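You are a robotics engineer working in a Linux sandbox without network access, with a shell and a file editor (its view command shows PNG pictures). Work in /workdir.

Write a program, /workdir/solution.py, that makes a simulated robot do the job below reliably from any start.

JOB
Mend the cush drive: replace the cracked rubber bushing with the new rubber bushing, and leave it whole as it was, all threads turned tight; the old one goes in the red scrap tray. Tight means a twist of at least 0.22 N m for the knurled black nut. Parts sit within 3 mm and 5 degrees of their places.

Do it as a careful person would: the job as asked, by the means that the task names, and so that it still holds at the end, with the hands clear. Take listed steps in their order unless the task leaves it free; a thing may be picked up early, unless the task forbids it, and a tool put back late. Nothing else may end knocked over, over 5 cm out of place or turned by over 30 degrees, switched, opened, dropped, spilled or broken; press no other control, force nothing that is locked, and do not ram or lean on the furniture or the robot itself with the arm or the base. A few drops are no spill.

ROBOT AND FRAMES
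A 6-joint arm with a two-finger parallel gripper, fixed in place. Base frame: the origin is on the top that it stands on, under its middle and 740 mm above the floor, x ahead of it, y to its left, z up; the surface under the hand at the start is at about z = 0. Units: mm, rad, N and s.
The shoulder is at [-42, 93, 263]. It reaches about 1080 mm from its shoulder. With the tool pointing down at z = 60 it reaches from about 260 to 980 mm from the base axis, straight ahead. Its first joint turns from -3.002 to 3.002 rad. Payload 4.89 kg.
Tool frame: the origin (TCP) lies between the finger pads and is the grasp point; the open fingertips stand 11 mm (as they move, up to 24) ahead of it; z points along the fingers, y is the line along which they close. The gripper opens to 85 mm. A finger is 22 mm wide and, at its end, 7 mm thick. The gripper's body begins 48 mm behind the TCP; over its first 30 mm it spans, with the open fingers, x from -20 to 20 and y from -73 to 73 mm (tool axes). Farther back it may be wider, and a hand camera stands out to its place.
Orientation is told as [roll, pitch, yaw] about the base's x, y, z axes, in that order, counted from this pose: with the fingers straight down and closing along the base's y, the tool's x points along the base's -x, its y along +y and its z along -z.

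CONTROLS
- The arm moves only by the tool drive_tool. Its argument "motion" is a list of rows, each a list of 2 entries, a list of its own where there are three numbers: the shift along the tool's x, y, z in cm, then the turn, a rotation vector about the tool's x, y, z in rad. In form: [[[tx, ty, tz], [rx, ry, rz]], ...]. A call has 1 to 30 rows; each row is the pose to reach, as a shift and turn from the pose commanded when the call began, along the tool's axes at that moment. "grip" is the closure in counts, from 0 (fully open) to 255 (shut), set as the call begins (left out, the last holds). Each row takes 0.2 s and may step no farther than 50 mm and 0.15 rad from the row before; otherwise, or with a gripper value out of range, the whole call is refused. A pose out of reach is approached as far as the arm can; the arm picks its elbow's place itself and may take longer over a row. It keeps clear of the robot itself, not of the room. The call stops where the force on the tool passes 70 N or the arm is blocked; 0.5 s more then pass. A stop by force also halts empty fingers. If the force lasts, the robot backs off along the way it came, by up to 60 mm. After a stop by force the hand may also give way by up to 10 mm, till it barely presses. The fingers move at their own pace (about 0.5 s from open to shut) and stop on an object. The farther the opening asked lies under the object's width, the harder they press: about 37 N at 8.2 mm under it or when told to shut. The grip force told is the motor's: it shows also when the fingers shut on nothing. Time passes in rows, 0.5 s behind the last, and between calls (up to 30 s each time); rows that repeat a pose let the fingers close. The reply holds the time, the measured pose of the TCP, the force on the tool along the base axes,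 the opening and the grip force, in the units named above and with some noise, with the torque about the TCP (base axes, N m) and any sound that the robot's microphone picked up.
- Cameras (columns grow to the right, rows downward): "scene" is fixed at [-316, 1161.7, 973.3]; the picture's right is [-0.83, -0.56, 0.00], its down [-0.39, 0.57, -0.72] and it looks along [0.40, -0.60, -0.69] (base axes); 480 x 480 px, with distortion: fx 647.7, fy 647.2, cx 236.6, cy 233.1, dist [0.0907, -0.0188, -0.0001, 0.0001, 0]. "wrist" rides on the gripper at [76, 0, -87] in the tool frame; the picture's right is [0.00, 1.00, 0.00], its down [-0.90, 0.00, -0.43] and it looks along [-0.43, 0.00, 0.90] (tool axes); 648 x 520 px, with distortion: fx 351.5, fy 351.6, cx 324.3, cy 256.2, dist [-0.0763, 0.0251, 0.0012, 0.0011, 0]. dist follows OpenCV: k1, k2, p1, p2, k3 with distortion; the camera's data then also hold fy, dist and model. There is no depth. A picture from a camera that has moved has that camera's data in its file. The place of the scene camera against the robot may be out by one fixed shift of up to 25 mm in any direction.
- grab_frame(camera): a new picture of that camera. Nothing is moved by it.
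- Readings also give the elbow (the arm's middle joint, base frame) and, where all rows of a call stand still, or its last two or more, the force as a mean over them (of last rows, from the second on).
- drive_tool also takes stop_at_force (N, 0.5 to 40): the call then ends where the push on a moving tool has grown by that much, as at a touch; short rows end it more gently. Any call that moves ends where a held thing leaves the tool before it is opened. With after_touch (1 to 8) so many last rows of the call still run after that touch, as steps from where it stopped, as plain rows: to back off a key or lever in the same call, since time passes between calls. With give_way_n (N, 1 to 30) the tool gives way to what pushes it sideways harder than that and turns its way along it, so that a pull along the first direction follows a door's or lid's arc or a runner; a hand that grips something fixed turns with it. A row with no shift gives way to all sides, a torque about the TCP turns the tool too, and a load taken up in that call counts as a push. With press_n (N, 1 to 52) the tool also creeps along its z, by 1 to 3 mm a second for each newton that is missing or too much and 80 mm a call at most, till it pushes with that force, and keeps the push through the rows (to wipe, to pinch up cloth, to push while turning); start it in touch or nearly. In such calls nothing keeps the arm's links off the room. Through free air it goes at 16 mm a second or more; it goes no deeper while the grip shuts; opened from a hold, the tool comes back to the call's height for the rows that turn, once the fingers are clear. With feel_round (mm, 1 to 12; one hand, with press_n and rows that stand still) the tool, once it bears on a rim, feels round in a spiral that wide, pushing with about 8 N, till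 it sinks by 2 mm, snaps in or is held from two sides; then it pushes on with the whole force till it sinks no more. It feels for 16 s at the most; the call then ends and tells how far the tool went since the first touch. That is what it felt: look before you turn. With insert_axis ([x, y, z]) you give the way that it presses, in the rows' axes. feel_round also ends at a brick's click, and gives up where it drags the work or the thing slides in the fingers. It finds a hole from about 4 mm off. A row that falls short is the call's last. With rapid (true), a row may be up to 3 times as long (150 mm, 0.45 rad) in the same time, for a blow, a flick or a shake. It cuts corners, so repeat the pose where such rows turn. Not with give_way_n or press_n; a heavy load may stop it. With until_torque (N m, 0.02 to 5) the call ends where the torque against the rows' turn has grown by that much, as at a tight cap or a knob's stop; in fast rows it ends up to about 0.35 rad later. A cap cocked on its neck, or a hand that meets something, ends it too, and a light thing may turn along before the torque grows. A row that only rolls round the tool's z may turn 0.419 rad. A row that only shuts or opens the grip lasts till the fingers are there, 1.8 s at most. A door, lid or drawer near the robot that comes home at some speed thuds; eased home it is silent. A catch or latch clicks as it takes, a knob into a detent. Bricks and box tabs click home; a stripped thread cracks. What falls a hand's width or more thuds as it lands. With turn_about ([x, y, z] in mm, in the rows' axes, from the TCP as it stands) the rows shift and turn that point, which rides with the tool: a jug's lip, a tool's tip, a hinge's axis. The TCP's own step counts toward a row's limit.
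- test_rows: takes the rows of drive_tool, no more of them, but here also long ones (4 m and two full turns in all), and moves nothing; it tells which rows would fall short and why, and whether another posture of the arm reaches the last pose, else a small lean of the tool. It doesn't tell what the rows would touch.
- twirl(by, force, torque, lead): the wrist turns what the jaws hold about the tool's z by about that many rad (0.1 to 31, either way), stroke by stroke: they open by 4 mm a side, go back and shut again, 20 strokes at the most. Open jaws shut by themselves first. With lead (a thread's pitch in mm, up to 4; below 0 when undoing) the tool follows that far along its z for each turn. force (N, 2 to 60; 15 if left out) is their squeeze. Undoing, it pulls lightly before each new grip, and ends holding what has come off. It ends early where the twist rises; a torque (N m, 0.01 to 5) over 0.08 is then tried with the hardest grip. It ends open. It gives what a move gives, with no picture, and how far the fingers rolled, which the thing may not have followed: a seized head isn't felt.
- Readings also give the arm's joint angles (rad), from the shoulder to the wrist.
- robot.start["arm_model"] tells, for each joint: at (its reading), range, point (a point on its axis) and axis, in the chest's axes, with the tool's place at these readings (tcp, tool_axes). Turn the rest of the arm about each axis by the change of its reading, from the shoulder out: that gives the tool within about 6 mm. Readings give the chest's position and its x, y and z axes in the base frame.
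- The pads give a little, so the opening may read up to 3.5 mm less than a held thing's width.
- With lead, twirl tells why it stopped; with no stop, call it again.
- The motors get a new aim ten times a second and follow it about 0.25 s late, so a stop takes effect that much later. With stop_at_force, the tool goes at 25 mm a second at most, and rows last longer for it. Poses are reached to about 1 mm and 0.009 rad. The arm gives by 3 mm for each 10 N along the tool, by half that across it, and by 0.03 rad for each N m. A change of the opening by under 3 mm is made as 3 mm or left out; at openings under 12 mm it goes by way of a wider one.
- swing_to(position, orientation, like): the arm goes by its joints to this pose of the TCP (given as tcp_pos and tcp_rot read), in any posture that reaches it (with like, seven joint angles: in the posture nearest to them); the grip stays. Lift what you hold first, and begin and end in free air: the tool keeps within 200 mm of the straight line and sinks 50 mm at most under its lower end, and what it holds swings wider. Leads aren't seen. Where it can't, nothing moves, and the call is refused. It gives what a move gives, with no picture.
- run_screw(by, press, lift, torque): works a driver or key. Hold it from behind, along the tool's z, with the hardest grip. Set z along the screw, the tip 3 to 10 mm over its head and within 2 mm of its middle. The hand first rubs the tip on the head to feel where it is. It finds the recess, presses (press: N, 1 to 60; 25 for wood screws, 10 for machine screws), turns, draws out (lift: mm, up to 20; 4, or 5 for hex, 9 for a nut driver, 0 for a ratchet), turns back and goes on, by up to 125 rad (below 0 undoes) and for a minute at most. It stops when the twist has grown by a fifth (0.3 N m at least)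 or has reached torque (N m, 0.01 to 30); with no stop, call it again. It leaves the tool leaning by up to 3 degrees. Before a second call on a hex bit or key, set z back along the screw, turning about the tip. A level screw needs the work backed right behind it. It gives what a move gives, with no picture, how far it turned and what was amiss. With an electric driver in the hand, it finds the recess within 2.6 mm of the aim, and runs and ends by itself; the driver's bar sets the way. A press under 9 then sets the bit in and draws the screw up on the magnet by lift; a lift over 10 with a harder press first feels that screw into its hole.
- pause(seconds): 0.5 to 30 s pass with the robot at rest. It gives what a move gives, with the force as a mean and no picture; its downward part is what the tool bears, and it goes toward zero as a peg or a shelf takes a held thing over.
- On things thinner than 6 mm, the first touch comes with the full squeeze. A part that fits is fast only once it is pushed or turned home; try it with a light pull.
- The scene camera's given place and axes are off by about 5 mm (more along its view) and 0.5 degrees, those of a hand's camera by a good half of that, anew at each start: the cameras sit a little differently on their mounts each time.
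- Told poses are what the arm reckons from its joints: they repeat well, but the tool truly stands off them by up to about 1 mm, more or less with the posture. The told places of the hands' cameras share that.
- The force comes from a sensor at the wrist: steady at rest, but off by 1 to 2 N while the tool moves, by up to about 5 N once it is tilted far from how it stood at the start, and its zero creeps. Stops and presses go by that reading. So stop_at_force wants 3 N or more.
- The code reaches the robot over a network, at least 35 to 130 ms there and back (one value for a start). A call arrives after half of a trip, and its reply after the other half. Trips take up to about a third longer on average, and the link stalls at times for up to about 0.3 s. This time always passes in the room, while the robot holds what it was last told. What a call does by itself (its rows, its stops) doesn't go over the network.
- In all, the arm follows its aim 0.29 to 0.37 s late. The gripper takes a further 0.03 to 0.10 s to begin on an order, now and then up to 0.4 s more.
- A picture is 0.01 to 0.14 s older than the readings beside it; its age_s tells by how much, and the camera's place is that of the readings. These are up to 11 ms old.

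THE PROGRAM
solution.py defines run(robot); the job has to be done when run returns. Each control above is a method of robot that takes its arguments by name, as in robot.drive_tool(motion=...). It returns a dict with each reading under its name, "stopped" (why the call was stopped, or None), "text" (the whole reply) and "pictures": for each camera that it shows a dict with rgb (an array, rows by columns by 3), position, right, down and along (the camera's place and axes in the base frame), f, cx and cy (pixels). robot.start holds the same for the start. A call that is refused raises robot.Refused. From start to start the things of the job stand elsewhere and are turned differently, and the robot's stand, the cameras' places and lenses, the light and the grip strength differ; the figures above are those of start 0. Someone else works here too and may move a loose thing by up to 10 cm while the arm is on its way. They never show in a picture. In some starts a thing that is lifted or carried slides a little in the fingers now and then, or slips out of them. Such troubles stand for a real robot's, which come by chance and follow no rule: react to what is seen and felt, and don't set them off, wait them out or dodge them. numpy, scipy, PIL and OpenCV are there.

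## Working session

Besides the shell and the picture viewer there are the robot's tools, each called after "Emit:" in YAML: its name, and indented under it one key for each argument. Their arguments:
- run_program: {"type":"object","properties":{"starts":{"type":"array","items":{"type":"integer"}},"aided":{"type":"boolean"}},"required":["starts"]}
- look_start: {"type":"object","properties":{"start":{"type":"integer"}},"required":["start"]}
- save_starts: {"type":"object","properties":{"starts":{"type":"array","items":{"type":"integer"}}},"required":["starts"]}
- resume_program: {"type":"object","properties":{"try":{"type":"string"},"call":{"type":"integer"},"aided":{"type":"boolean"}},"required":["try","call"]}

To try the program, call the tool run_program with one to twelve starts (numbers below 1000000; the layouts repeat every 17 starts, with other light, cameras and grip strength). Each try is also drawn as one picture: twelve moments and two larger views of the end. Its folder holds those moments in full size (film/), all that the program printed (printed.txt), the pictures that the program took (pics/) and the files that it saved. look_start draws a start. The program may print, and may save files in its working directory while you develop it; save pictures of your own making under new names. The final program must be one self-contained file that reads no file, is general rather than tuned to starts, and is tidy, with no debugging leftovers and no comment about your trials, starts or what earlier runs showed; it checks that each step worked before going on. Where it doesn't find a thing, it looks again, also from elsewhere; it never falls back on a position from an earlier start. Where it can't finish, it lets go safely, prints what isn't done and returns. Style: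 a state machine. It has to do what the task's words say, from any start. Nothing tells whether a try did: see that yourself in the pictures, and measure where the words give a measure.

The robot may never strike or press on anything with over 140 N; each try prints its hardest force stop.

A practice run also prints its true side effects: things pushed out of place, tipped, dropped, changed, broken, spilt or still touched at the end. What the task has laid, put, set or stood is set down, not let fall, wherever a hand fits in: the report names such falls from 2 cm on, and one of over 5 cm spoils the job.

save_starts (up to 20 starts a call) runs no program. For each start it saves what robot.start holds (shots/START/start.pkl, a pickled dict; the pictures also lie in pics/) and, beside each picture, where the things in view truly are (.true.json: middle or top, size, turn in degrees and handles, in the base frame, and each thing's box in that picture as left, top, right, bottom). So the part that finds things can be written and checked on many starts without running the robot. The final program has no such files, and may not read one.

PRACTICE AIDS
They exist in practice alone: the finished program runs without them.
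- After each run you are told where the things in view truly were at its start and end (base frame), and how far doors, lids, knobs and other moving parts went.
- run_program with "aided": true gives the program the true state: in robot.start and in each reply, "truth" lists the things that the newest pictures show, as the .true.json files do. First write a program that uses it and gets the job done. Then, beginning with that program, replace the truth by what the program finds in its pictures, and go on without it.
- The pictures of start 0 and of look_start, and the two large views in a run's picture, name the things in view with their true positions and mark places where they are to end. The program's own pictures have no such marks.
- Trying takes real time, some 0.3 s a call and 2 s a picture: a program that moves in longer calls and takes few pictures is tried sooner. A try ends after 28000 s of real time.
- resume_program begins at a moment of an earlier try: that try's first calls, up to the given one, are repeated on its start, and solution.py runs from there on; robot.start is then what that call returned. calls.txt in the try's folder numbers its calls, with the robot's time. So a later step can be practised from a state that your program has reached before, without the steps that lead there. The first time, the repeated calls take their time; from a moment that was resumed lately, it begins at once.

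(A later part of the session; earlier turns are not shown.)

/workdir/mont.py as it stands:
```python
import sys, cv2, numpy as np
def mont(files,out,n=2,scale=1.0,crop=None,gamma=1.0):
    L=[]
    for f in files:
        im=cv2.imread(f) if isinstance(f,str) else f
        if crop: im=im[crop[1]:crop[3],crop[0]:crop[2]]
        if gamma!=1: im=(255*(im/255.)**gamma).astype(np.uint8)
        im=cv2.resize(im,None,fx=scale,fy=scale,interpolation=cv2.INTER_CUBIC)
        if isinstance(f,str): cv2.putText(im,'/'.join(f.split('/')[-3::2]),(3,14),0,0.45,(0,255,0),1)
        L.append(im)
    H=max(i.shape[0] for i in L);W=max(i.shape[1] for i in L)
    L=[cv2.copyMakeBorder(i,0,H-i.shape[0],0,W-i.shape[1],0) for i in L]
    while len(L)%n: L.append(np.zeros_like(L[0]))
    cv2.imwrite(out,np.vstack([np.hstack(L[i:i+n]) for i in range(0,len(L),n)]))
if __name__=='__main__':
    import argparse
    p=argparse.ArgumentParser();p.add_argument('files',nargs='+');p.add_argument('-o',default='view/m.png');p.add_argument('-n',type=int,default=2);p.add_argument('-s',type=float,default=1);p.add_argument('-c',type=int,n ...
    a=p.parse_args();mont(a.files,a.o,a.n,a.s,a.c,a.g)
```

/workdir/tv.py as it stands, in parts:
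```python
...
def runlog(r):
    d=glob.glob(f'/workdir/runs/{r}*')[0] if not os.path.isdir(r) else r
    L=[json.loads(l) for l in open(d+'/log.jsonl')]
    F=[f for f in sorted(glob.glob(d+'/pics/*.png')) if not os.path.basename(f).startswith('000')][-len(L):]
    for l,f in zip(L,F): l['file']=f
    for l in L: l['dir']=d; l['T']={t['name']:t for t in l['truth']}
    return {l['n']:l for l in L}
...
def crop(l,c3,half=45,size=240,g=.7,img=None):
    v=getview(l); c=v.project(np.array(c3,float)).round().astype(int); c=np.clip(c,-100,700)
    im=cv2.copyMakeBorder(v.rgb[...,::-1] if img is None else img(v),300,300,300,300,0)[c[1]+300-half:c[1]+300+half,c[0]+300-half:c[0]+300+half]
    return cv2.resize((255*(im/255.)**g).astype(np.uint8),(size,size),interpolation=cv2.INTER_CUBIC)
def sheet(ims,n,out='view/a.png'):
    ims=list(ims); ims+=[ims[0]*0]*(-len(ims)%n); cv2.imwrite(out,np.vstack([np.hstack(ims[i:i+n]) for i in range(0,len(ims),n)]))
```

```bash
cd /workdir && sed -n 381,720p src/e_job.py; cat src/z_tail.py; cat tr.sh /tmp/ed.py /tmp/p3.py tv.py
```

```text
            else:
                arm.rise_to(500)
                arm.move(at_height(vantage, 500), stop_at_force=8)
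                views = [arm.look(), View(self.robot.grab_frame(camera='scene')['pictures']['scene'])]
            guesses = [xy for view in views for xy in sprocket_places(view, (0, 0), 900, CARRIER.seat, 5)]
            for guess in filter(arm.reaches, guesses):
                view = self.look_from(guess, LOOKOUT_HEIGHT, arm.yaw)
                for xy in sprocket_places(view, guess, 60, CARRIER.seat, 2):
                    pose = carrier_pose(view, xy, CARRIER.seat)
                    if pose:
                        self.axle, self.drive_yaw = pose
                        return State.TRUE_CAMERA
        raise Trouble('the drive was not found')

    def true_camera(self):
        """Finds the drive's exact place, and the camera's on the hand, from views of the bolts from all sides."""
        arm = self.arm
        self.lookout = self.axle
        self.views = self.look_round()
        views = list(self.views)
        for wrist in (None, -1.0, 1.0, 2.8):
            if wrist is not None:
                views.append(self.look_from(self.lookout, 250, arm.yaw_for(self.lookout, wrist)))
            for _ in range(2):
                sightings = []
                for view in views:
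                    view.remount(arm.camera_error)
                    for xy in sprocket_places(view, self.axle, 20, CARRIER.seat, 2)[:1]:
                        for bolt in find_bolts(view, xy, CARRIER.seat)[1].values():
                            index = distance(bolt_places(xy, self.drive_yaw), bolt[:2]).argmin()
                            sightings.append((view, index, view.project(bolt)))
                arm.camera_error, self.axle, self.drive_yaw, miss = fit_camera(sightings, self.axle, self.drive_yaw)
            if len(sightings) >= 14 and miss < 0.7:
                return State.SURVEY
        raise Trouble('the pictures of the drive do not agree with each other')

    def survey(self):
        """Maps the bench, and notes where the parts are."""
        self.take_stock([view.remount(self.arm.camera_error) for view in self.views])
        self.views_before = self.views
        for part in self.nut, self.collar, self.carrier:
            part.xy, part.foot, part.yaw = self.axle, part.shape.seat, self.drive_yaw
        seen = [sighting.xy for view in self.views for sighting in self.sightings(view, self.new, self.axle, 400)]
        if seen:
            self.new.place, self.new.xy = Place.BENCH, max(seen, key=lambda xy: np.sum(distance(seen, xy) < 6))
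        return State.NEXT_MOVE

    def next_move(self):
        """Strikes off the present move if it is done, and else picks its next step from where the part is."""
        part = self.part
        if part.place is self.goal:
            if len(self.moves) == 1:
                print('The cush drive is mended.')
                return State.DONE
            self.moves.pop(0)
            self.views_before, self.snags = self.views, []
            return State.NEXT_MOVE
        if part.place is Place.HAND:
            return {Place.BENCH: State.PARK, Place.TRAY: State.SCRAP, Place.HOME: State.FIT}[self.goal]
        if part.tries > self.MOST_TRIES:
            return State.GIVE_UP
        if part is self.cracked and self.pocket is None:
            return State.FIND_CRACKED
        if part is self.cracked and self.tray is None:
            return State.FIND_TRAY
        if part.place in (Place.HOME, Place.PERCHED):
            return State.UNSCREW if part is self.nut else State.TAKE_OUT
        if part.place in (Place.ASTRAY, Place.TRAY):
            return State.TAKE_LEANING if part is self.carrier else State.FISH_OUT
        return State.PICK_UP if part.place is Place.BENCH else State.SEARCH

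    def find_cracked(self):
        """Picks out the bushing whose rubber has gone brown."""
        pockets = bolt_places(self.axle, self.drive_yaw)
        views = self.views
        for margin in 0.2, 0.08:
            warmth = [np.median([face_tone(view, BUSHING, at_height(xy, BUSHING.seat))[0] for view in views])
                      for xy in pockets]
            print('dbg warmth', np.round(warmth, 2).tolist())
            second, first = np.sort(warmth)[-2:]
            if first > second + margin:
                self.pocket = self.cracked.xy = pockets[np.argmax(warmth)]
                self.cracked.foot = BUSHING.seat
                return State.NEXT_MOVE
            views = [self.look_from(self.axle, 190, self.drive_yaw + turn) for turn in QUARTER * np.arange(4)]
        print('None of the bushings looks cracked.')
        return State.GIVE_UP

    def find_tray(self):
        for view in self.look_farther():
            self.tray = find_tray([view], self.axle, 600)
            if self.tray is not None:
                return State.NEXT_MOVE
        print('The scrap tray is nowhere to be seen.')
        return State.GIVE_UP

    def search(self):
        """Looks closely at all that might be the part: near its last place first, and then farther out."""
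        part = self.part
        last, ruled_out = self.axle if part.xy is None else part.xy, []
        for view in chain(self.views, self.look_farther()):
            for seen in self.sightings(view, part, last, 600):
                if all(distance(seen.xy, xy) > 30 for xy in ruled_out):
                    if self.look_into(seen.xy):
                        return State.NEXT_MOVE
                    ruled_out.append(seen.xy)
        part.tries += self.MOST_TRIES // 2
        raise Trouble('it is nowhere to be seen within reach')

    def unscrew(self):
        arm, nut = self.arm, self.nut
        arm.open_to(NUT.opening)
        arm.go(self.axle, OVER_THE_DRIVE, arm.yaw_for(self.axle, STROKE / 2))
        self.hover(arm.yaw)
        self.grasp()
        self.nut_is_tight = False
        for stroke in range(15):
            if stroke:
                self.regrip(STROKE / 2)
            arm.roll(-STROKE, PITCH * STROKE / TURN)
            nut.foot += PITCH * STROKE / TURN
            if nut.foot > NUT.seat + 8.5 and not self.pull_test():
                self.lift_out(AXLE_TOP + 4 - self.held_foot, 12)
                return State.NEXT_MOVE
        raise Trouble('it does not come off')

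    def take_out(self):
        arm, part = self.arm, self.part
        if part is self.carrier and part.place is Place.PERCHED:
            poses = filter(None, (carrier_pose(view, self.axle, part.foot) for view in self.views))
            part.yaw += next((wrap(yaw - part.yaw, QUARTER) for _, yaw in poses), 0.0)
        arm.open_to(part.shape.opening - 2 * (part.shape is BUSHING))
        arm.go(self.seat, OVER_THE_DRIVE, self.seat_yaw())
        self.hover(arm.yaw)
        self.grasp()
        self.lift_out(part.shape.entry + 4 - part.foot, 40)
        return State.NEXT_MOVE

    def pick_up(self):
        arm, part = self.arm, self.part
        arm.open_to(part.shape.opening + 2)
        if not self.inspect(part.xy):
            raise Trouble('it is not where it was')
        if part.stance is not Stance.UPRIGHT:
            return State.TIP_OVER
        self.hover(arm.yaw + wrap(part.yaw - arm.yaw, QUARTER) * (part is self.carrier))
        foot, share = match_edges(arm.look(), part.shape, at_height(part.xy, 0), 6)
        print('dbg hover', round(share, 2), foot[:2] - part.xy)
        if share < 0.3 or distance(foot[:2], part.xy) > 3:
            raise Trouble('it has been moved')
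        self.grasp()
        part.place = Place.HAND
        return State.NEXT_MOVE

    def fish_out(self):
        """Takes a fallen part however it lies. One that is still needed goes to the bench first."""
        arm, part = self.arm, self.part
        opening = 2 * part.shape.radius + 20
        arm.open_to(opening)
        arm.go(part.xy, part.foot + FINGERTIPS + 48, self.roomiest(part.xy, EVERY_WAY, opening, foot=part.foot))
        if arm.feel(54, 6, gently=20):
            arm.roll(0, 1.5)
        self.note_snags()
        if not arm.shut_on(28, give_or_take=17):
            raise Trouble('the fingers missed it')
        self.hang = max(arm.position[2] - part.foot, FINGERTIPS) + 6
        self.lift_out(30, 15)
        return self.by_way_of_the_bench()

    def take_leaning(self):
        """Takes the carrier by its hub from where it leans, with the hand leaning likewise."""
        arm, (hub, axis) = self.arm, self.leaning
        yaws = EVERY_WAY[(abs(heading(EVERY_WAY + QUARTER) @ axis[:2]) < 0.4) & (heading(EVERY_WAY) @ axis[:2] > -0.25)]
        banks, wrists = abs(heading(yaws + QUARTER) @ axis[:2]), abs(arm.wrist_for(hub + 200 * axis, yaws))
        yaw = yaws[np.argmin(banks + 3 * np.maximum(wrists - 2, 0))]
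        arm.open_to(CARRIER.opening - 2)
        arm.go(hub[:2] + 90 * axis[:2], max(OVER_THE_DRIVE, hub[2] + 100), yaw)
        for back in 90, 55, 32:
            along, across = heading(yaw + np.array([0, QUARTER])) @ axis[:2]
            arm.move(hub + back * axis, lean=np.arctan2(along, axis[2]), bank=-np.arcsin(across),
                     turn=wrap(yaw - arm.yaw))
            if back > 32:
                self.leaning_views.append(arm.look())
                self.leaning = fit_leaning(self.leaning_views, [self.leaning])
                if self.leaning is None:
                    raise Trouble('it has been moved')
                hub, axis = self.leaning
        arm.feel(32 + CARRIER.height - CARRIER.grip, 4, gently=12, way=-axis)
        if not arm.shut_on(CARRIER.width):
            raise Trouble('the fingers missed it')
        self.hang = CARRIER.grip + 3
        arm.feel(20, 25, way=axis)
        self.lift_out(max(CARRIER.way[0][1] + self.hang - arm.position[2], 20), 25)
        arm.move(arm.aim)
        return self.by_way_of_the_bench()

    def by_way_of_the_bench(self):
        """Has a part that sits anyhow in the fingers set down first, if it is to be fitted."""
        if self.goal is Place.HOME:
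            self.moves.insert(0, (self.part, Place.BENCH))
        return State.NEXT_MOVE

    def tip_over(self):
        """Gives a part a quarter turn towards upright: takes it leaning one way and sets it down leaning the other."""
        arm, part, shape = self.arm, self.part, self.part.shape
        lying, opening = part.stance is Stance.LYING, shape.opening + 4
        take, leave = (-0.35, 0.79) if lying else (-0.42, 1.12)
        yaws = part.yaw + (np.array([0, np.pi]) if lying else EVERY_WAY)
        if lying and shape is NUT and self.hand_gaps(part.xy, yaws[:1], opening, take).min() > 0:
            yaws = yaws[:1]
        yaw = self.roomiest(part.xy, yaws, opening, [take])
        middle = at_height(part.xy, shape.radius if lying else shape.height / 2)
        tcp = middle - 16 * tool_axes(0, take, yaw)[:, 2]
        tcp[2] = max(tcp[2], FINGERTIPS + 2.5)
        arm.open_to(opening)
        arm.go(part.xy, 150, yaw)
        arm.move(tcp + [0, 0, 90], lean=take)
        if arm.feel(90, 6) and arm.position[2] > tcp[2] + 6 or not arm.shut_on(shape.width):
            part.place = Place.ASTRAY
            self.withdraw()
            return State.NEXT_MOVE
        ahead = (middle - arm.position) @ arm.axes
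        self.hang = 40
        self.lift_out(30, 15)
        arm.move(arm.position + [0, 0, 35])

        spot = self.free_spot()
        sideways = arm.bearing(spot) + QUARTER * np.array([[1], [-1]]) + np.linspace(-0.8, 0.8, 5)
        yaw = self.roomiest(spot, sideways.ravel(), opening, [leave] if lying else [leave, take])
        self.carry(spot, 60, yaw)
        arm.move(at_height(spot, 100) - tool_axes(0, leave, yaw) @ ahead, lean=leave)
        if not arm.feel(100, 5, gently=30) or (arm.position + arm.axes @ ahead)[2] > 32:
            self.snags.append(spot)
            raise Trouble('it did not come down to the bench')
        self.let_go(spread=16)
        self.withdraw()
        return State.REVIEW

    def park(self):
        spot = self.free_spot()
        self.set_down(spot, self.roomiest(spot, self.arm.yaw + EVERY_WAY, self.part.shape.opening), 0)
        return State.REVIEW

    def scrap(self):
        self.set_down(self.tray.mean(0), self.arm.yaw, 4)
        return State.REVIEW

    def fit(self):
        """Lowers the held part onto its seat. Where it catches, it is twisted, and then felt round, under a light push."""
        arm, part, shape = self.arm, self.part, self.part.shape
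        self.carry(self.seat, shape.entry + 9, self.seat_yaw())
        turn = self.line_up_carrier() if part is self.carrier else 0.0
        arm.move(at_height(self.seat, shape.entry + self.hang + 9), turn=turn)
        for remedy in (None, 'twist', 'twist', 'feel round'):
            if remedy == 'feel round':
                arm.roll(0, hold=2, press_n=12, feel_round=4)
            elif remedy == 'twist' and part is not self.carrier:
                angles = np.copysign([0, 0.15, 0.3, 0.45, 0.6, 0.45, 0.3, 0.15, 0], -arm.wrist)
                arm.drive([(np.zeros(3), [0, 0, angle]) for angle in angles], press_n=8)
            if self.held_foot > shape.home:
                arm.feel(self.held_foot - shape.seat + 4, 10 if part is self.carrier else 5, gently=12)
            if self.held_foot < shape.home:
                break
        else:
            if part is not self.nut:
                raise Trouble('it does not go home')
        if part is self.nut:
            return State.START_THREAD
        self.let_go(spread=10)
        if shape is BUSHING:
            arm.open_to(0)
            arm.feel(arm.position[2] - (shape.seat + shape.height + FINGERTIPS - 6), 12, gently=12)
        return State.REVIEW

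    def start_thread(self):
        """Turns the nut under a light push till the thread holds it."""
        arm = self.arm
        for attempt in range(3):
            if attempt:
                arm.roll(-STROKE, press_n=3)
            arm.roll(STROKE, press_n=5)
            arm.roll(0, 1.5)
            if self.pull_test():
                self.nut.place = Place.PERCHED
                return State.TIGHTEN
        raise Trouble('it does not take the thread')

    def tighten(self):
        """Runs the nut down in a grip that slips before it strains, and then draws it tight."""
        arm = self.arm
        arm.open_to(NUT.opening)
        arm.move(at_height(self.axle, NUT.seat + NUT.grip + 7))
        for _ in range(12):
            self.regrip(-STROKE / 2, lightly=True)
            if arm.roll(STROKE, -PITCH * STROKE / TURN, until_torque=0.12) and self.peak_twist() > TIGHT + 0.06:
                self.nut_is_tight = True
                self.let_go()
                return State.REVIEW
        raise Trouble('it does not come tight')

    def review(self):
        self.part.tries += 1
        self.take_stock(self.look_round())
        if self.seat is not None:
            self.locate()
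        return State.NEXT_MOVE

    def withdraw(self):
        """Opens the fingers a little and rises till the hand is upright and clear of the drive."""
        arm = self.arm
        arm.open_to(arm.width + 8)
        with suppress(Trouble):
            arm.move(arm.position + [0, 0, 40], lean=arm.lean, bank=arm.bank)
        arm.move(at_height(arm.position[:2], max(arm.position[2], OVER_THE_DRIVE)))

    def recover(self):
        """Backs out. A part that is still in the hand and did not fit is set down, to be taken afresh."""
        arm, part = self.arm, self.part
        if not (arm.holding and part.place is Place.HAND):
            self.withdraw()
            return State.REVIEW
        arm.feel(-40, 40)
        arm.move(arm.position + [0, 0, 20])
        return self.by_way_of_the_bench()

    def give_up(self):
        for part, goal in self.moves:
            print(f'Not done: the {part.name} was to be {goal.value}, and is {part.place.value}.')
        if self.arm.holding and self.part.place is Place.HAND:
            self.arm.feel(self.held_foot + 10, 5)
        self.withdraw()
        return State.DONE


def run(robot):
    Job(robot).run()
#!/bin/bash
# tr.sh RUN [FROM]: the trace without the moves of reviews
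awk "/${2:-==}/,0" runs/$1*/trace.txt | awk '/== REVIEW/{r=1} /^== [^R]|^--/{r=0} !(r && /^  [0-9]/)' | grep -v "dbg lying" | sed "s/stopped in row/row/; s/'stop_at_force'/'f'/" | cut -c1-${3:-170}
import sys
def rep(f, a, b, n=1):
    p='/workdir/src/'+f; s=open(p).read()
    assert s.count(a)==n, (f, s.count(a), a[:70])
    open(p,'w').write(s.replace(a,b))

_follow = Arm.follow
def _dropping(arm, line):
    job = arm.robot.job
    if job.part is not job.carrier: return _follow(arm, line)
    Arm.follow = _follow
    r = arm.robot.rng.uniform(10, 110); line = np.array(line); k = int(np.argmax((distance(line[:, :2], job.axle) > r) != (distance(line[0, :2], job.axle) > r)))
    _follow(arm, line[:k + 1]); arm.open_to(60); print('RIG dropped at', round(r), round(job.held_foot))
    raise Trouble('rig')
Arm.follow = _dropping
Job.MOST_TRIES = 10
Job.give_up = lambda self: State.DONE
"""offline helpers"""
import json, glob, pickle, numpy as np, cv2, os
np.set_printoptions(precision=2,suppress=True,linewidth=170)
_src=''.join(open(f).read() for f in sorted(glob.glob('/workdir/src/[a-y]_*.py')))
exec(compile(_src,'main','exec'))
def loadpic(path):
    path=path.replace('.png','')
    d=json.load(open(path+'.json')); d['rgb']=cv2.imread(path+'.png')[:,:,::-1].copy(); return d
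def truth(s):
    return {t['name']:t for f in ('scene','wrist') for t in json.load(open(f'/workdir/shots/{s}/pics/000_{f}.true.json'))['things']}
def classes(v):
    im=np.zeros(v.rgb.shape,np.float32)
    for k,c in (('wood',(60,90,130)),('red',(0,0,255)),('gold',(0,220,255)),('plain',(255,255,255))):
        im+=getattr(v,k)[...,None]*np.array(c,np.float32)
    return np.clip(im,0,255).astype(np.uint8)
from mont import mont
SH={'nut':NUT,'collar':COLLAR,'sprocket carrier':CARRIER,'cracked bushing':BUSHING,'new bushing':BUSHING,'':NUT}
NAMES = {'nut': 'knurled black nut', 'collar': 'axle collar', 'sprocket carrier': 'gold sprocket carrier','cracked bushing': 'cracked rubber bushing', 'new bushing': 'new rubber bushing','':'knurled black nut'}
def runlog(r):
    d=glob.glob(f'/workdir/runs/{r}*')[0] if not os.path.isdir(r) else r
    L=[json.loads(l) for l in open(d+'/log.jsonl')]
    F=[f for f in sorted(glob.glob(d+'/pics/*.png')) if not os.path.basename(f).startswith('000')][-len(L):]
    for l,f in zip(L,F): l['file']=f
    for l in L: l['dir']=d; l['T']={t['name']:t for t in l['truth']}
    return {l['n']:l for l in L}
def getview(l,err=None):
    pic=loadpic(l['file'])
    tcp=np.array(l['tcp']); v=View(pic,tcp+View(pic).axes@np.array(l['off']))
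    v.last_row=v.project(tcp+tool_axes(*l['rot'])@[13,0,FINGERTIPS])[1]
    return v.remount(np.array(l['err'] if err is None else err))
def over(v,shape,feet,half=55,s=4,g=.7):
    c=v.project(feet[0]+[0,0,shape.height/2 if shape is not CARRIER else 42]).round().astype(int); im=cv2.copyMakeBorder(v.rgb[...,::-1],200,200,200,200,0)
    im=im[c[1]+200-half:c[1]+200+half,c[0]+200-half:c[0]+200+half]; im=cv2.resize((255*(im/255.)**g).astype(np.uint8),None,fx=s,fy=s,interpolation=cv2.INTER_CUBIC)
    for foot,col in zip(feet,((0,255,0),(0,0,255),(255,0,0))):
        for e,o in [(e,OUTWARD) for e in shape.edges]:
            for u in (v.project(foot+e.radius*o+[0,0,e.height])-c+half+.5)*s-.5: cv2.circle(im,(int(round(u[0])),int(round(u[1]))),1,col,-1)
    return im

def radii(v,sh,foot):
    out=[]
    for e in sh.edges:
        r=np.arange(e.radius-2,e.radius+2,.1); p=np.array([v.sample(v.channels[e.channel],foot+x*OUTWARD+[0,0,e.height])[0] for x in r])
        d=e.sign*(p[4:]-p[:-4]); out.append(round(float(np.median(r[2:-2][d.argmax(0)])),2))
    return out
def crop(l,c3,half=45,size=240,g=.7,img=None):
    v=getview(l); c=v.project(np.array(c3,float)).round().astype(int); c=np.clip(c,-100,700)
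    im=cv2.copyMakeBorder(v.rgb[...,::-1] if img is None else img(v),300,300,300,300,0)[c[1]+300-half:c[1]+300+half,c[0]+300-half:c[0]+300+half]
    return cv2.resize((255*(im/255.)**g).astype(np.uint8),(size,size),interpolation=cv2.INTER_CUBIC)
def sheet(ims,n,out='view/a.png'):
    ims=list(ims); ims+=[ims[0]*0]*(-len(ims)%n); cv2.imwrite(out,np.vstack([np.hstack(ims[i:i+n]) for i in range(0,len(ims),n)]))
```

```bash
cd /workdir && ls runs | tail -15 && ./tr.sh 034_start17 "== PARK sprocket" 200 | head -70
```

```text
029_start20
030_start20
031_start20
032_start20
033_start20
034_start17
034_start18
034_start19
034_start21
034_start22
034_start23
034_start26
034_start27
034_start28
034_start29
== PARK sprocket carrier (after call 109)
  110 t187.2 7r  p[154.2,657.0,180.0] r[0.005,0.002,-3.109] q-1.9 F[-0.1,-0.2,0.1] T-0.01 w0.0 row 6: the held thing left the tool; the commanded pose is now the measured one 
PARK (sprocket carrier): the part slipped out of the fingers
== RECOVER sprocket carrier (after call 110)
  111 t188.5 2r {'grip': 231} p[154.2,656.7,179.8] r[0.004,0.002,-3.109] q-1.9 F[0.0,-0.28,-0.01] T-0.01 w8.0  
  112 t189.6 2r  p[154.0,656.6,219.9] r[0.004,0.002,-3.109] q-1.9 F[-0.6,-0.2,-0.2] T-0.01 w8.0  
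  113 t190.6 2r  p[153.9,656.6,219.6] r[0.004,0.002,-3.109] q-1.9 F[-0.4,-0.1,-0.2] T-0.01 w8.0  
== REVIEW sprocket carrier (after call 113)
dbg seat 0.14 [ 2.   0.  34.5]
-- sprocket carrier LOST UPRIGHT [154.9 600.2] foot 57.0 yaw 0 goal BENCH tries 2 (after call 128)
== SEARCH sprocket carrier (after call 128)
  129 t209.1 6r  p[151.9,695.7,340.0] r[0.0,0.002,-2.936] q-2.1 F[0.0,0.0,0.2] T0.01 w84.8  
  130 PIC ([162.0, 677.0, 54.0], -90.0, 59)
  131 t211.3 7r  p[152.2,695.9,339.9] r[0.0,0.003,1.244] q0.0 F[-0.4,-0.2,-0.4] T0.02 w84.8  
  132 PIC ([162.0, 677.0, 54.0], -90.0, 59)
  133 t213.4 7r  p[152.4,696.0,340.2] r[0.0,0.0,-0.85] q2.1 F[0.1,-0.3,-0.1] T0.01 w84.8  
  134 PIC ([162.0, 677.0, 54.0], -90.0, 59)
dbg leaning 0.064 [162.7 694.3  63.2] 59.8 89 centre [162.5 676.1  52.6]
-- sprocket carrier ASTRAY LYING [162.7 694.3] foot 57.0 yaw 0 goal BENCH tries 2 (after call 134)
== TAKE_LEANING sprocket carrier (after call 134)
  135 t215.1 2r {'grip': 93} p[152.4,696.0,340.2] r[0.0,0.0,-0.848] q2.1 F[0.15,-0.24,0.07] T0.01 w54.0  
  136 t217.2 7r  p[152.4,696.0,340.2] r[0.005,-0.002,1.552] q-0.3 F[-0.2,-0.2,0.0] T-0.01 w54.0  
  137 t218.8 5r  p[163.1,772.1,183.8] r[0.0,-0.003,1.567] q-0.3 F[-0.5,-1.2,-0.1] T0.0 w54.0  
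  138 t220.7 10r  p[163.7,770.5,144.7] r[0.007,0.538,1.571] q-0.2 F[-1.6,0.5,-1.2] T0.17 w54.0  ['out of reach,approached as far as the arm can: row 6 (row 6: joint 3 at its end (1 is at the shoulder)
TAKE_LEANING (sprocket carrier): a pose was out of reach
== RECOVER sprocket carrier (after call 138)
  139 t221.9 2r {'grip': 69} p[163.7,770.3,144.6] r[0.007,0.539,1.571] q-0.2 F[-1.56,0.35,-1.34] T0.18 w62.0  
  140 t222.8 2r  p[163.4,767.8,163.7] r[0.007,0.538,1.571] q-0.2 F[-1.4,0.2,-1.8] T0.15 w62.0  ['out of reach,approached as far as the arm can: row 1 (row 1: joint 3 at its end (1 is at the shoulder);
  141 t224.7 6r  p[162.8,768.1,183.9] r[-0.003,0.0,1.573] q-0.3 F[-0.6,-0.6,-0.5] T-0.02 w62.0  
== REVIEW sprocket carrier (after call 141)
dbg seat 0.15 [ 2.   0.  34.5]
-- sprocket carrier LOST LYING [162.7 694.3] foot 57.0 yaw 0 goal BENCH tries 4 (after call 157)
== SEARCH sprocket carrier (after call 157)
  158 t245.1 6r  p[150.5,697.6,339.7] r[0.002,0.0,-2.934] q-2.1 F[-0.5,0.3,-0.2] T0.0 w84.8  
  159 PIC ([162.0, 677.0, 54.0], -90.0, 59)
  160 t247.2 7r  p[150.5,697.5,339.4] r[0.0,0.0,1.251] q-0.0 F[0.0,-0.4,-0.2] T0.01 w84.8  
  161 PIC ([162.0, 677.0, 54.0], -90.0, 59)
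  162 t249.4 7r  p[150.5,697.5,339.8] r[-0.002,-0.002,-0.855] q2.1 F[0.0,0.0,0.2] T0.01 w84.8  
  163 PIC ([162.0, 677.0, 54.0], -90.0, 59)
dbg leaning 0.063 [162.6 694.4  62.4] 59.7 90 centre [162.5 676.3  51.8]
-- sprocket carrier ASTRAY LYING [162.6 694.4] foot 57.0 yaw 0 goal BENCH tries 4 (after call 163)
== TAKE_LEANING sprocket carrier (after call 163)
  164 t251.3 2r {'grip': 93} p[150.5,697.6,339.8] r[-0.002,-0.002,-0.852] q2.1 F[0.03,-0.28,0.12] T0.01 w54.0  
  165 t253.3 7r  p[150.5,697.5,339.8] r[0.004,-0.004,1.555] q-0.3 F[-0.3,-0.8,0.0] T0.01 w54.0  
  166 t255.0 5r  p[162.9,772.5,183.7] r[0.003,0.0,1.571] q-0.3 F[-0.5,0.3,-0.1] T0.03 w54.0  
  167 t256.8 10r  p[162.6,770.2,143.3] r[0.0,0.539,1.571] q-0.2 F[-1.7,0.5,-1.5] T0.16 w54.0  ['out of reach,approached as far as the arm can: row 6 (row 6: joint 3 at its end (1 is at the shoulder); 
TAKE_LEANING (sprocket carrier): a pose was out of reach
== RECOVER sprocket carrier (after call 167)
  168 t258.1 2r {'grip': 69} p[162.6,770.1,143.3] r[0.0,0.539,1.571] q-0.2 F[-1.76,0.39,-1.44] T0.16 w62.0  
  169 t258.9 2r  p[162.9,769.1,163.1] r[0.0,0.536,1.571] q-0.2 F[-1.7,0.9,-1.6] T0.17 w62.0  ['out of reach,approached as far as the arm can: row 1 (row 1: joint 3 at its end (1 is at the shoulder); s
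  170 t260.8 6r  p[162.7,768.5,184.2] r[-0.002,0.0,1.569] q-0.3 F[-0.6,-0.5,-0.7] T0.01 w62.0  
== REVIEW sprocket carrier (after call 170)
dbg seat 0.14 [ 2.   1.  33.5]
-- sprocket carrier LOST LYING [162.6 694.4] foot 57.0 yaw 0 goal BENCH tries 6 (after call 186)
== SEARCH sprocket carrier (after call 186)
  187 t281.0 6r  p[150.6,697.2,340.3] r[0.0,0.004,-2.936] q-2.1 F[-0.2,-0.2,0.2] T0.02 w84.8  
  188 PIC ([162.0, 677.0, 54.0], -90.0, 59)
  189 t283.2 7r  p[150.7,697.2,340.1] r[-0.002,-0.002,1.253] q-0.0 F[-0.2,-0.4,-0.5] T0.0 w84.8  
  190 PIC ([162.0, 677.0, 54.0], -90.0, 59)
  191 t285.3 7r  p[150.7,697.3,340.2] r[-0.003,0.001,-0.848] q2.1 F[-0.1,-0.1,0.2] T0.02 w84.8  
  192 PIC ([162.0, 677.0, 54.0], -90.0, 59)
dbg leaning 0.064 [162.5 694.4  62.3] 59.8 90 centre [162.3 676.3  51.8]
-- sprocket carrier ASTRAY LYING [162.5 694.4] foot 57.0 yaw 0 goal BENCH tries 6 (after call 192)
== TAKE_LEANING sprocket carrier (after call 192)
  193 t287.2 2r {'grip': 93} p[150.8,697.3,340.1] r[-0.003,0.0,-0.846] q2.1 F[-0.09,-0.05,0.19] T0.02 w54.0  
  194 t289.3 7r  p[150.8,697.2,340.0] r[0.0,-0.002,1.553] q-0.3 F[0.0,0.3,-0.3] T0.01 w54.0  
  195 t291.0 5r  p[162.5,772.0,183.9] r[0.0,0.003,1.569] q-0.3 F[-0.5,-0.1,0.2] T0.03 w54.0  
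  196 t292.8 10r  p[162.7,770.0,143.5] r[0.005,0.541,1.571] q-0.2 F[-1.8,0.7,-0.9] T0.17 w54.0  ['out of reach,approached as far as the arm can: row 6 (row 6: joint 3 at its end (1 is at the shoulder)
TAKE_LEANING (sprocket carrier): a pose was out of reach
== RECOVER sprocket carrier (after call 196)
```

```bash
cd /workdir && ./tr.sh 034_start27 "== TAKE_OUT collar" 220 | head -40; ./tr.sh 034_start28 "== PARK sprocket" 200 | head -80
```

```text
== TAKE_OUT collar (after call 71)
  72 t134.3 2r {'grip': 141} p[624.7,100.7,98.7] r[-0.004,0.0,2.286] q-2.3 F[0.54,0.21,0.04] T0.02 w38.1  
  73 t135.7 3r  p[623.8,100.1,183.7] r[-0.004,0.002,2.286] q-2.3 F[1.1,-0.1,-0.8] T-0.01 w38.1  
  74 t137.4 5r  p[600.5,-55.2,183.8] r[-0.004,0.0,2.286] q-2.6 F[0.5,0.3,-0.5] T0.03 w38.1  
  75 t138.6 2r  p[600.2,-55.2,147.0] r[-0.002,0.0,2.286] q-2.6 F[0.3,0.0,0.3] T0.01 w38.1  
  76 t140.2 1r {'f': 7} p[600.0,-55.1,124.5] r[-0.004,0.002,2.286] q-2.6 F[0.7,0.3,-0.1] T0.0 w38.1  
  77 t141.5 2r {'grip': 255} p[600.2,-55.1,124.7] r[0.002,0.0,2.287] q-2.6 F[0.83,0.2,0.13] T0.0 w25.7  
  78 t143.9 1r {'f': 40} p[600.2,-55.0,165.2] r[0.002,-0.002,2.287] q-2.6 F[0.7,0.2,-0.6] T0.0 w25.7  
-- collar HAND UPRIGHT [600.3 -54.8] foot 99.0 yaw -0 goal BENCH tries 0 (after call 78)
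== PARK collar (after call 78)
  79 t145.9 19r  p[571.2,7.1,138.7] r[0.002,-0.004,2.395] q-2.6 F[0.6,-0.3,-0.2] T0.01 w0.0 row 8: the held thing left the tool; the commanded pose is now the measured one 
PARK (collar): the part slipped out of the fingers
== RECOVER collar (after call 79)
  80 t147.2 2r {'grip': 231} p[571.0,7.3,138.5] r[0.002,-0.004,2.395] q-2.6 F[0.88,-0.47,0.15] T0.01 w8.1  
  81 t148.3 2r  p[571.1,7.2,178.9] r[0.002,-0.004,2.395] q-2.6 F[0.5,0.1,-0.4] T0.01 w8.1  ['heard: thud,thud,thud,thud']
  82 t149.5 2r  p[570.9,7.4,184.0] r[0.002,-0.003,2.396] q-2.6 F[0.3,0.3,-0.5] T0.0 w8.1  
== REVIEW collar (after call 82)
dbg seat 0.31 [0. 0. 6.]
dbg stray 0.45 None
-- collar LOST UPRIGHT [600.3 -54.8] foot 99.0 yaw -0 goal BENCH tries 2 (after call 97)
== SEARCH collar (after call 97)
dbg make_out 0.3 -0.53 0.32 None
  98 t171.7 6r  p[601.1,-56.3,339.9] r[0.0,-0.002,-0.431] q0.1 F[0.7,-0.1,-0.2] T0.01 w85.3  
  99 t173.6 6r  p[820.3,-54.3,339.7] r[0.0,-0.003,-0.328] q0.1 F[0.3,-0.2,0.0] T0.0 w84.8  
  100 PIC ([2809.0, 1022.0, -727.0], -50.0, 90)
  101 t175.4 5r  p[820.2,-54.5,339.7] r[0.0,-0.003,-1.897] q1.7 F[0.5,0.6,0.0] T0.01 w85.3  
  102 PIC ([2809.0, 1022.0, -727.0], -50.0, 90)
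dbg make_out 0.49 -1.62 -0.02 None
dbg make_out 0.17 -0.52 0.21 None
dbg make_out 0.19 -1.86 -0.05 None
dbg make_out 0.25 -0.46 0.33 None
  103 t178.3 5r  p[820.3,-54.4,340.4] r[0.002,-0.005,-0.578] q0.3 F[0.1,0.0,0.1] T0.01 w85.3  
  104 t180.3 6r  p[710.0,136.0,340.0] r[0.0,0.0,-0.328] q0.3 F[0.5,0.2,0.1] T0.01 w85.3  
  105 PIC ([2809.0, 1022.0, -727.0], -50.0, 90)
  106 t182.2 5r  p[710.2,135.8,339.8] r[-0.002,0.0,-1.901] q1.9 F[0.5,0.1,-0.1] T0.01 w85.3  
  107 PIC ([2809.0, 1022.0, -727.0], -50.0, 90)
dbg make_out 0.24 -1.5 0.0 None
dbg make_out 0.26 -1.12 0.29 None
dbg make_out 0.29 -1.71 -0.11 None
dbg make_out 0.19 -1.64 -0.01 None
== PARK sprocket carrier (after call 108)
  109 t184.6 6r  p[599.6,157.7,180.4] r[0.005,-0.004,1.683] q-1.6 F[-0.1,-0.2,-5.1] T0.02 w44.1  
  110 t185.9 2r {'grip': 75} p[600.1,157.5,180.7] r[0.002,-0.002,1.683] q-1.6 F[-0.11,-0.13,-1.02] T0.01 w60.3  
RIG dropped at 60 123
PARK (sprocket carrier): rig
== RECOVER sprocket carrier (after call 110)
  111 t187.1 2r {'grip': 50} p[600.0,157.5,180.6] r[0.002,-0.002,1.683] q-1.6 F[-0.01,-0.11,-0.14] T0.0 w68.4  
  112 t188.2 2r  p[600.4,157.4,220.9] r[0.002,-0.002,1.683] q-1.6 F[0.0,-0.2,-0.5] T0.0 w68.4  
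  113 t189.2 2r  p[600.4,157.4,220.7] r[0.002,-0.002,1.683] q-1.6 F[0.1,0.0,-0.5] T0.0 w68.4  
== REVIEW sprocket carrier (after call 113)
dbg seat 0.12 [ 0.  2. 45.]
-- sprocket carrier LOST UPRIGHT [599.9  95.1] foot 57.0 yaw 0 goal BENCH tries 2 (after call 128)
== SEARCH sprocket carrier (after call 128)
  129 t207.8 7r  p[481.2,185.7,340.0] r[0.002,0.006,2.218] q-2.1 F[0.1,0.0,-0.3] T-0.01 w85.2  
  130 PIC ([482.0, 181.0, 26.0], 107.0, 6)
  131 t210.0 7r  p[481.2,185.6,339.7] r[-0.005,0.0,0.119] q0.0 F[0.0,0.3,-0.4] T0.01 w85.2  
  132 PIC ([482.0, 181.0, 26.0], 107.0, 6)
  133 t212.1 7r  p[481.0,185.4,339.6] r[0.004,-0.002,-1.974] q2.1 F[-0.1,-0.1,-0.1] T0.03 w85.2  
  134 PIC ([482.0, 181.0, 26.0], 107.0, 6)
dbg leaning 0.119 [482.3 183.1  53.4] 6.9 114 centre [483.3 180.8  32.5]
-- sprocket carrier ASTRAY LYING [482.3 183.1] foot 57.0 yaw 0 goal BENCH tries 2 (after call 134)
== TAKE_LEANING sprocket carrier (after call 134)
  135 t213.8 2r {'grip': 93} p[481.0,185.4,339.6] r[0.004,-0.002,-1.974] q2.1 F[-0.07,-0.09,-0.21] T0.03 w54.3  
  136 t215.3 4r  p[480.9,185.4,339.4] r[0.003,-0.002,-1.065] q1.2 F[0.0,-0.2,-0.3] T0.02 w54.3  
  137 t216.9 5r  p[478.2,193.3,183.8] r[-0.002,0.0,-1.049] q1.2 F[0.0,0.3,0.2] T0.04 w54.3  
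  138 t218.0 2r  p[478.0,193.4,142.6] r[-0.012,-0.117,-1.049] q1.2 F[-0.5,0.2,-0.3] T0.03 w54.3  
  139 PIC ([482.0, 181.0, 26.0], 107.0, 6)
dbg leaning 0.095 [482.8 181.6  48.3] 3.2 22 centre [481.7 181.2  27.3]
  140 t219.5 3r  p[486.2,182.6,102.6] r[-0.054,0.007,-1.045] q1.2 F[-0.5,0.5,0.0] T0.03 w54.3  
  141 PIC ([482.0, 181.0, 26.0], 107.0, 6)
dbg leaning 0.087 [483.2 180.4  46.7] 3.3 -31 centre [482.2 181.   25.8]
  142 t220.9 2r  p[484.5,179.4,79.0] r[-0.025,0.049,-1.044] q1.1 F[0.1,0.5,-0.1] T0.04 w54.3  
  143 t223.4 7r {'f': 4} p[484.4,180.3,62.0] r[-0.026,0.049,-1.044] q1.1 F[0.6,0.5,0.7] T0.04 w54.3 TOUCH 
  144 t224.6 2r {'grip': 255} p[484.1,180.0,62.1] r[-0.026,0.05,-1.044] q1.1 F[0.59,0.45,0.36] T0.02 w42.9  
  145 t226.1 1r {'f': 25} p[484.7,179.6,81.9] r[-0.026,0.049,-1.044] q1.1 F[-0.1,0.1,-5.6] T-0.01 w42.9  
  146 t230.8 3r {'f': 25} p[484.4,178.9,182.3] r[-0.026,0.049,-1.044] q1.1 F[0.0,0.2,-5.3] T-0.01 w42.9  
  147 t231.8 2r  p[484.9,180.1,182.9] r[0.004,0.004,-1.043] q1.1 F[-0.2,0.3,-5.3] T0.0 w42.9  
-- sprocket carrier HAND LYING [482.3 183.1] foot 57.0 yaw 0 goal BENCH tries 2 (after call 147)
== PARK sprocket carrier (after call 147)
  148 t236.5 20r  p[619.7,295.2,104.4] r[0.002,0.0,-0.878] q1.1 F[-0.2,-0.1,-5.1] T0.04 w42.9  
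  149 t237.6 2r  p[619.8,295.1,103.7] r[0.002,0.0,-0.782] q1.1 F[-0.1,0.0,-5.0] T0.03 w42.9  
  150 t240.9 14r {'f': 4} p[620.2,294.9,58.7] r[0.002,0.0,-0.782] q1.1 F[0.0,-0.2,-4.7] T0.01 w42.3 TOUCH 
  151 t242.1 2r {'grip': 92} p[620.2,294.9,58.7] r[0.002,0.0,-0.782] q1.1 F[-0.1,-0.04,-1.18] T0.0 w54.3  
  152 t243.2 2r  p[619.7,294.6,104.0] r[0.002,0.0,-0.782] q1.1 F[0.3,0.3,-0.4] T0.0 w54.3  
== REVIEW sprocket carrier (after call 152)
dbg seat 0.12 [ 0.  2. 45.]
-- sprocket carrier LOST LYING [620.2 294.9] foot 57.0 yaw -135 goal BENCH tries 3 (after call 169)
== SEARCH sprocket carrier (after call 169)
  170 t266.1 8r  p[635.1,283.6,340.1] r[0.003,0.002,2.346] q-2.1 F[0.0,-0.1,-0.4] T-0.01 w85.2  
  171 PIC ([619.0, 296.0, 21.0], 120.0, 0)
  172 t268.2 7r  p[634.9,283.5,339.8] r[-0.005,0.002,0.249] q0.0 F[-0.2,0.0,0.1] T0.0 w85.2  
  173 PIC ([619.0, 296.0, 21.0], 120.0, 0)
  174 t270.3 7r  p[634.8,283.6,339.6] r[0.002,0.0,-1.853] q2.1 F[-0.3,0.2,-0.4] T0.0 w85.2  
  175 PIC ([619.0, 296.0, 21.0], 120.0, 0)
dbg leaning 0.1 [617.  294.3  45.2] 10.6 -134 centre [619.7 297.   24.5]
-- sprocket carrier ASTRAY LYING [617.  294.3] foot 57.0 yaw -135 goal BENCH tries 3 (after call 175)
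== TAKE_LEANING sprocket carrier (after call 175)
  176 t272.1 2r {'grip': 93} p[634.8,283.6,339.6] r[0.001,0.0,-1.852] q2.1 F[-0.16,0.19,-0.31] T0.0 w54.3  
  177 t274.3 8r  p[634.7,283.6,340.3] r[-0.002,-0.002,0.777] q-0.5 F[0.0,0.0,-0.4] T0.0 w54.3  
  178 t276.0 5r  p[605.4,282.8,183.6] r[0.0,0.002,0.786] q-0.5 F[0.1,0.2,-0.2] T0.01 w54.3  
  179 t277.3 3r  p[605.5,282.3,133.6] r[0.003,-0.182,0.783] q-0.6 F[-0.1,-0.2,0.4] T0.04 w54.3  
  180 PIC ([619.0, 296.0, 21.0], 120.0, 0)
dbg leaning 0.09 [618.3 294.   44.1] 5.5 -119 centre [619.3 295.7  23.2]
  181 t278.6 2r  p[615.7,289.6,99.1] r[0.026,-0.089,0.791] q-0.6 F[-0.1,0.0,0.3] T0.01 w54.3  
  182 PIC ([619.0, 296.0, 21.0], 120.0, 0)
dbg leaning 0.08 [618.5 293.9  44.2] 5.4 -119 centre [619.5 295.7  23.3]
  183 t279.8 2r  p[616.9,291.2,76.0] r[0.027,-0.091,0.782] q-0.5 F[0.0,0.1,0.0] T0.02 w54.3  
  184 t281.9 7r {'f': 4} p[617.2,292.5,58.5] r[0.027,-0.091,0.782] q-0.5 F[0.1,0.1,0.1] T0.02 w54.3  
  185 t283.8 2r {'grip': 255} p[617.6,293.1,58.7] r[0.024,-0.091,0.782] q-0.5 F[-0.14,0.14,0.52] T0.0 w42.3  
  186 t285.3 1r {'f': 25} p[616.7,291.3,78.1] r[0.026,-0.089,0.782] q-0.5 F[-0.4,0.3,-5.0] T0.0 w42.3  
  187 t290.1 3r {'f': 25} p[616.1,290.9,182.4] r[0.026,-0.089,0.782] q-0.5 F[-0.3,0.1,-5.5] T-0.01 w42.3  
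  188 t291.2 2r  p[617.0,290.9,183.3] r[-0.003,-0.002,0.782] q-0.5 F[-0.1,0.2,-5.7] T0.02 w42.3  
-- sprocket carrier HAND LYING [617.  294.3] foot 57.0 yaw -135 goal BENCH tries 3 (after call 188)
== PARK sprocket carrier (after call 188)
  189 t295.1 16r  p[720.4,205.2,109.1] r[0.002,0.003,0.62] q-0.5 F[-0.4,0.3,-5.2] T0.01 w42.3  
  190 t298.8 15r  p[863.5,87.4,103.6] r[0.0,-0.005,0.454] q-0.5 F[-0.2,0.2,-5.2] T0.03 w42.3  
  191 t299.8 2r  p[863.5,87.3,104.3] r[0.0,-0.004,0.52] q-0.6 F[-0.1,0.4,-5.1] T0.04 w42.3  
  192 t302.8 14r {'f': 4} p[863.8,87.2,62.1] r[0.0,-0.002,0.52] q-0.6 F[0.0,0.2,-5.1] T0.02 w42.3 TOUCH 
  193 t304.0 2r {'grip': 92} p[863.8,87.2,62.1] r[0.0,-0.002,0.52] q-0.6 F[-0.01,0.19,-1.18] T0.02 w54.3  
  194 t305.1 2r  p[863.6,87.3,106.9] r[0.0,-0.002,0.52] q-0.6 F[0.0,0.1,-0.4] T0.02 w54.3  
```

```bash
cd /workdir && cat > /tmp/a1.py <<'E'
exec(open('/workdir/tv.py').read())
L=runlog('034_start28')
ims=[]
for n in (171,173,175,180):
    l=L[n]; t=l['T']['gold sprocket carrier']; c=t['centre']
    ims.append(crop(l,c,half=110 if n<180 else 220,size=330)); ims.append(crop(l,c,half=110 if n<180 else 220,size=330,img=classes))
sheet(ims,4)
E
python3 /tmp/a1.py; ./tr.sh 034_start28 "after call 194" 200 | head -40
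```

```text
== REVIEW sprocket carrier (after call 194)
dbg seat 0.12 [ 2.  2. 35.]
-- sprocket carrier LOST LYING [863.8  87.2] foot 57.0 yaw -60 goal BENCH tries 4 (after call 211)
== SEARCH sprocket carrier (after call 211)
  212 t327.5 7r  p[848.8,87.1,340.2] r[0.005,-0.003,2.04] q-2.1 F[-0.2,0.5,-0.4] T-0.02 w85.2  
  213 PIC ([865.0, 89.0, 21.0], 105.0, 0)
  214 t329.6 7r  p[848.9,87.3,339.7] r[0.002,0.002,-0.063] q0.0 F[-0.4,0.2,0.0] T0.02 w85.2  
  215 PIC ([865.0, 89.0, 21.0], 105.0, 0)
  216 t331.7 7r  p[849.0,87.4,340.1] r[0.0,0.002,-2.155] q2.1 F[-0.4,0.5,-0.4] T0.03 w85.2  
  217 PIC ([865.0, 89.0, 21.0], 105.0, 0)
dbg leaning 0.098 [864.9  87.6  44.3] 9.3 -71 centre [863.8  90.8  23.6]
-- sprocket carrier ASTRAY LYING [864.9  87.6] foot 57.0 yaw -60 goal BENCH tries 4 (after call 217)
== TAKE_LEANING sprocket carrier (after call 217)
  218 t333.4 2r {'grip': 93} p[849.0,87.4,340.1] r[0.0,0.002,-2.153] q2.1 F[-0.25,0.27,-0.37] T0.03 w54.3  
  219 t336.3 11r  p[848.9,87.5,339.9] r[0.003,0.0,1.843] q-1.9 F[-0.1,0.4,-0.5] T0.03 w54.3  
  220 t338.0 5r  p[869.8,73.4,184.2] r[-0.002,0.003,1.831] q-1.9 F[-0.5,0.4,-0.1] T0.04 w54.3  
  221 t339.2 3r  p[870.0,73.8,133.4] r[0.01,-0.16,1.833] q-2.0 F[-0.2,0.5,0.2] T0.03 w54.3  
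  222 PIC ([865.0, 89.0, 21.0], 105.0, 0)
dbg leaning 0.077 [864.8  87.8  42.4] 7.2 -72 centre [864.   90.3  21.5]
  223 t340.5 2r  p[867.1,81.4,96.6] r[0.009,-0.129,1.831] q-1.9 F[-0.2,0.4,0.2] T0.01 w54.3  
  224 PIC ([937.0, 88.0, 21.0], 104.0, 0)
dbg leaning 0.118 [864.5  87.6  42. ] 7.7 -68 centre [863.5  90.2  21.2]
  225 t341.8 2r  p[866.3,83.9,73.9] r[0.019,-0.134,1.831] q-1.9 F[-0.2,0.5,0.2] T0.0 w54.3  
  226 t344.1 7r {'f': 4} p[865.4,85.5,59.6] r[0.018,-0.134,1.831] q-1.9 F[-1.5,-0.2,0.9] T0.03 w54.0 TOUCH 
  227 t345.6 2r {'grip': 255} p[865.6,85.6,59.7] r[0.018,-0.134,1.831] q-1.9 F[-0.05,0.47,0.51] T0.02 w0.0  
TAKE_LEANING (sprocket carrier): the fingers missed it
== RECOVER sprocket carrier (after call 227)
  228 t346.8 2r {'grip': 231} p[865.7,85.5,59.6] r[0.018,-0.134,1.831] q-1.9 F[-0.15,0.38,0.86] T0.03 w8.1  
  229 t347.9 2r  p[866.1,85.2,99.1] r[0.018,-0.134,1.831] q-1.9 F[-0.2,0.4,-0.5] T0.02 w8.1  
  230 t349.1 3r  p[865.8,85.5,183.5] r[0.002,0.0,1.832] q-1.9 F[-0.2,0.2,-0.4] T0.02 w8.1  
== REVIEW sprocket carrier (after call 230)
dbg seat 0.13 [ 1.   2.  36.5]
-- sprocket carrier LOST LYING [864.9  87.6] foot 57.0 yaw -60 goal BENCH tries 6 (after call 246)
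== SEARCH sprocket carrier (after call 246)
  247 t370.3 7r  p[567.5,-173.8,339.8] r[0.002,-0.003,1.524] q-2.1 F[-0.2,0.6,-0.2] T0.01 w85.2  
  248 PIC ([941.0, 89.0, 21.0], 104.0, 0)
  249 t372.4 7r  p[567.3,-173.6,339.5] r[0.0,-0.002,-0.59] q0.0 F[-0.3,0.1,-0.2] T0.01 w85.2  
  250 PIC ([941.0, 89.0, 21.0], 104.0, 0)
  251 t374.5 7r  p[567.5,-173.8,339.5] r[-0.002,-0.004,-2.681] q2.1 F[-0.4,0.7,0.0] T-0.01 w85.2  
  252 PIC ([941.0, 89.0, 21.0], 104.0, 0)
```

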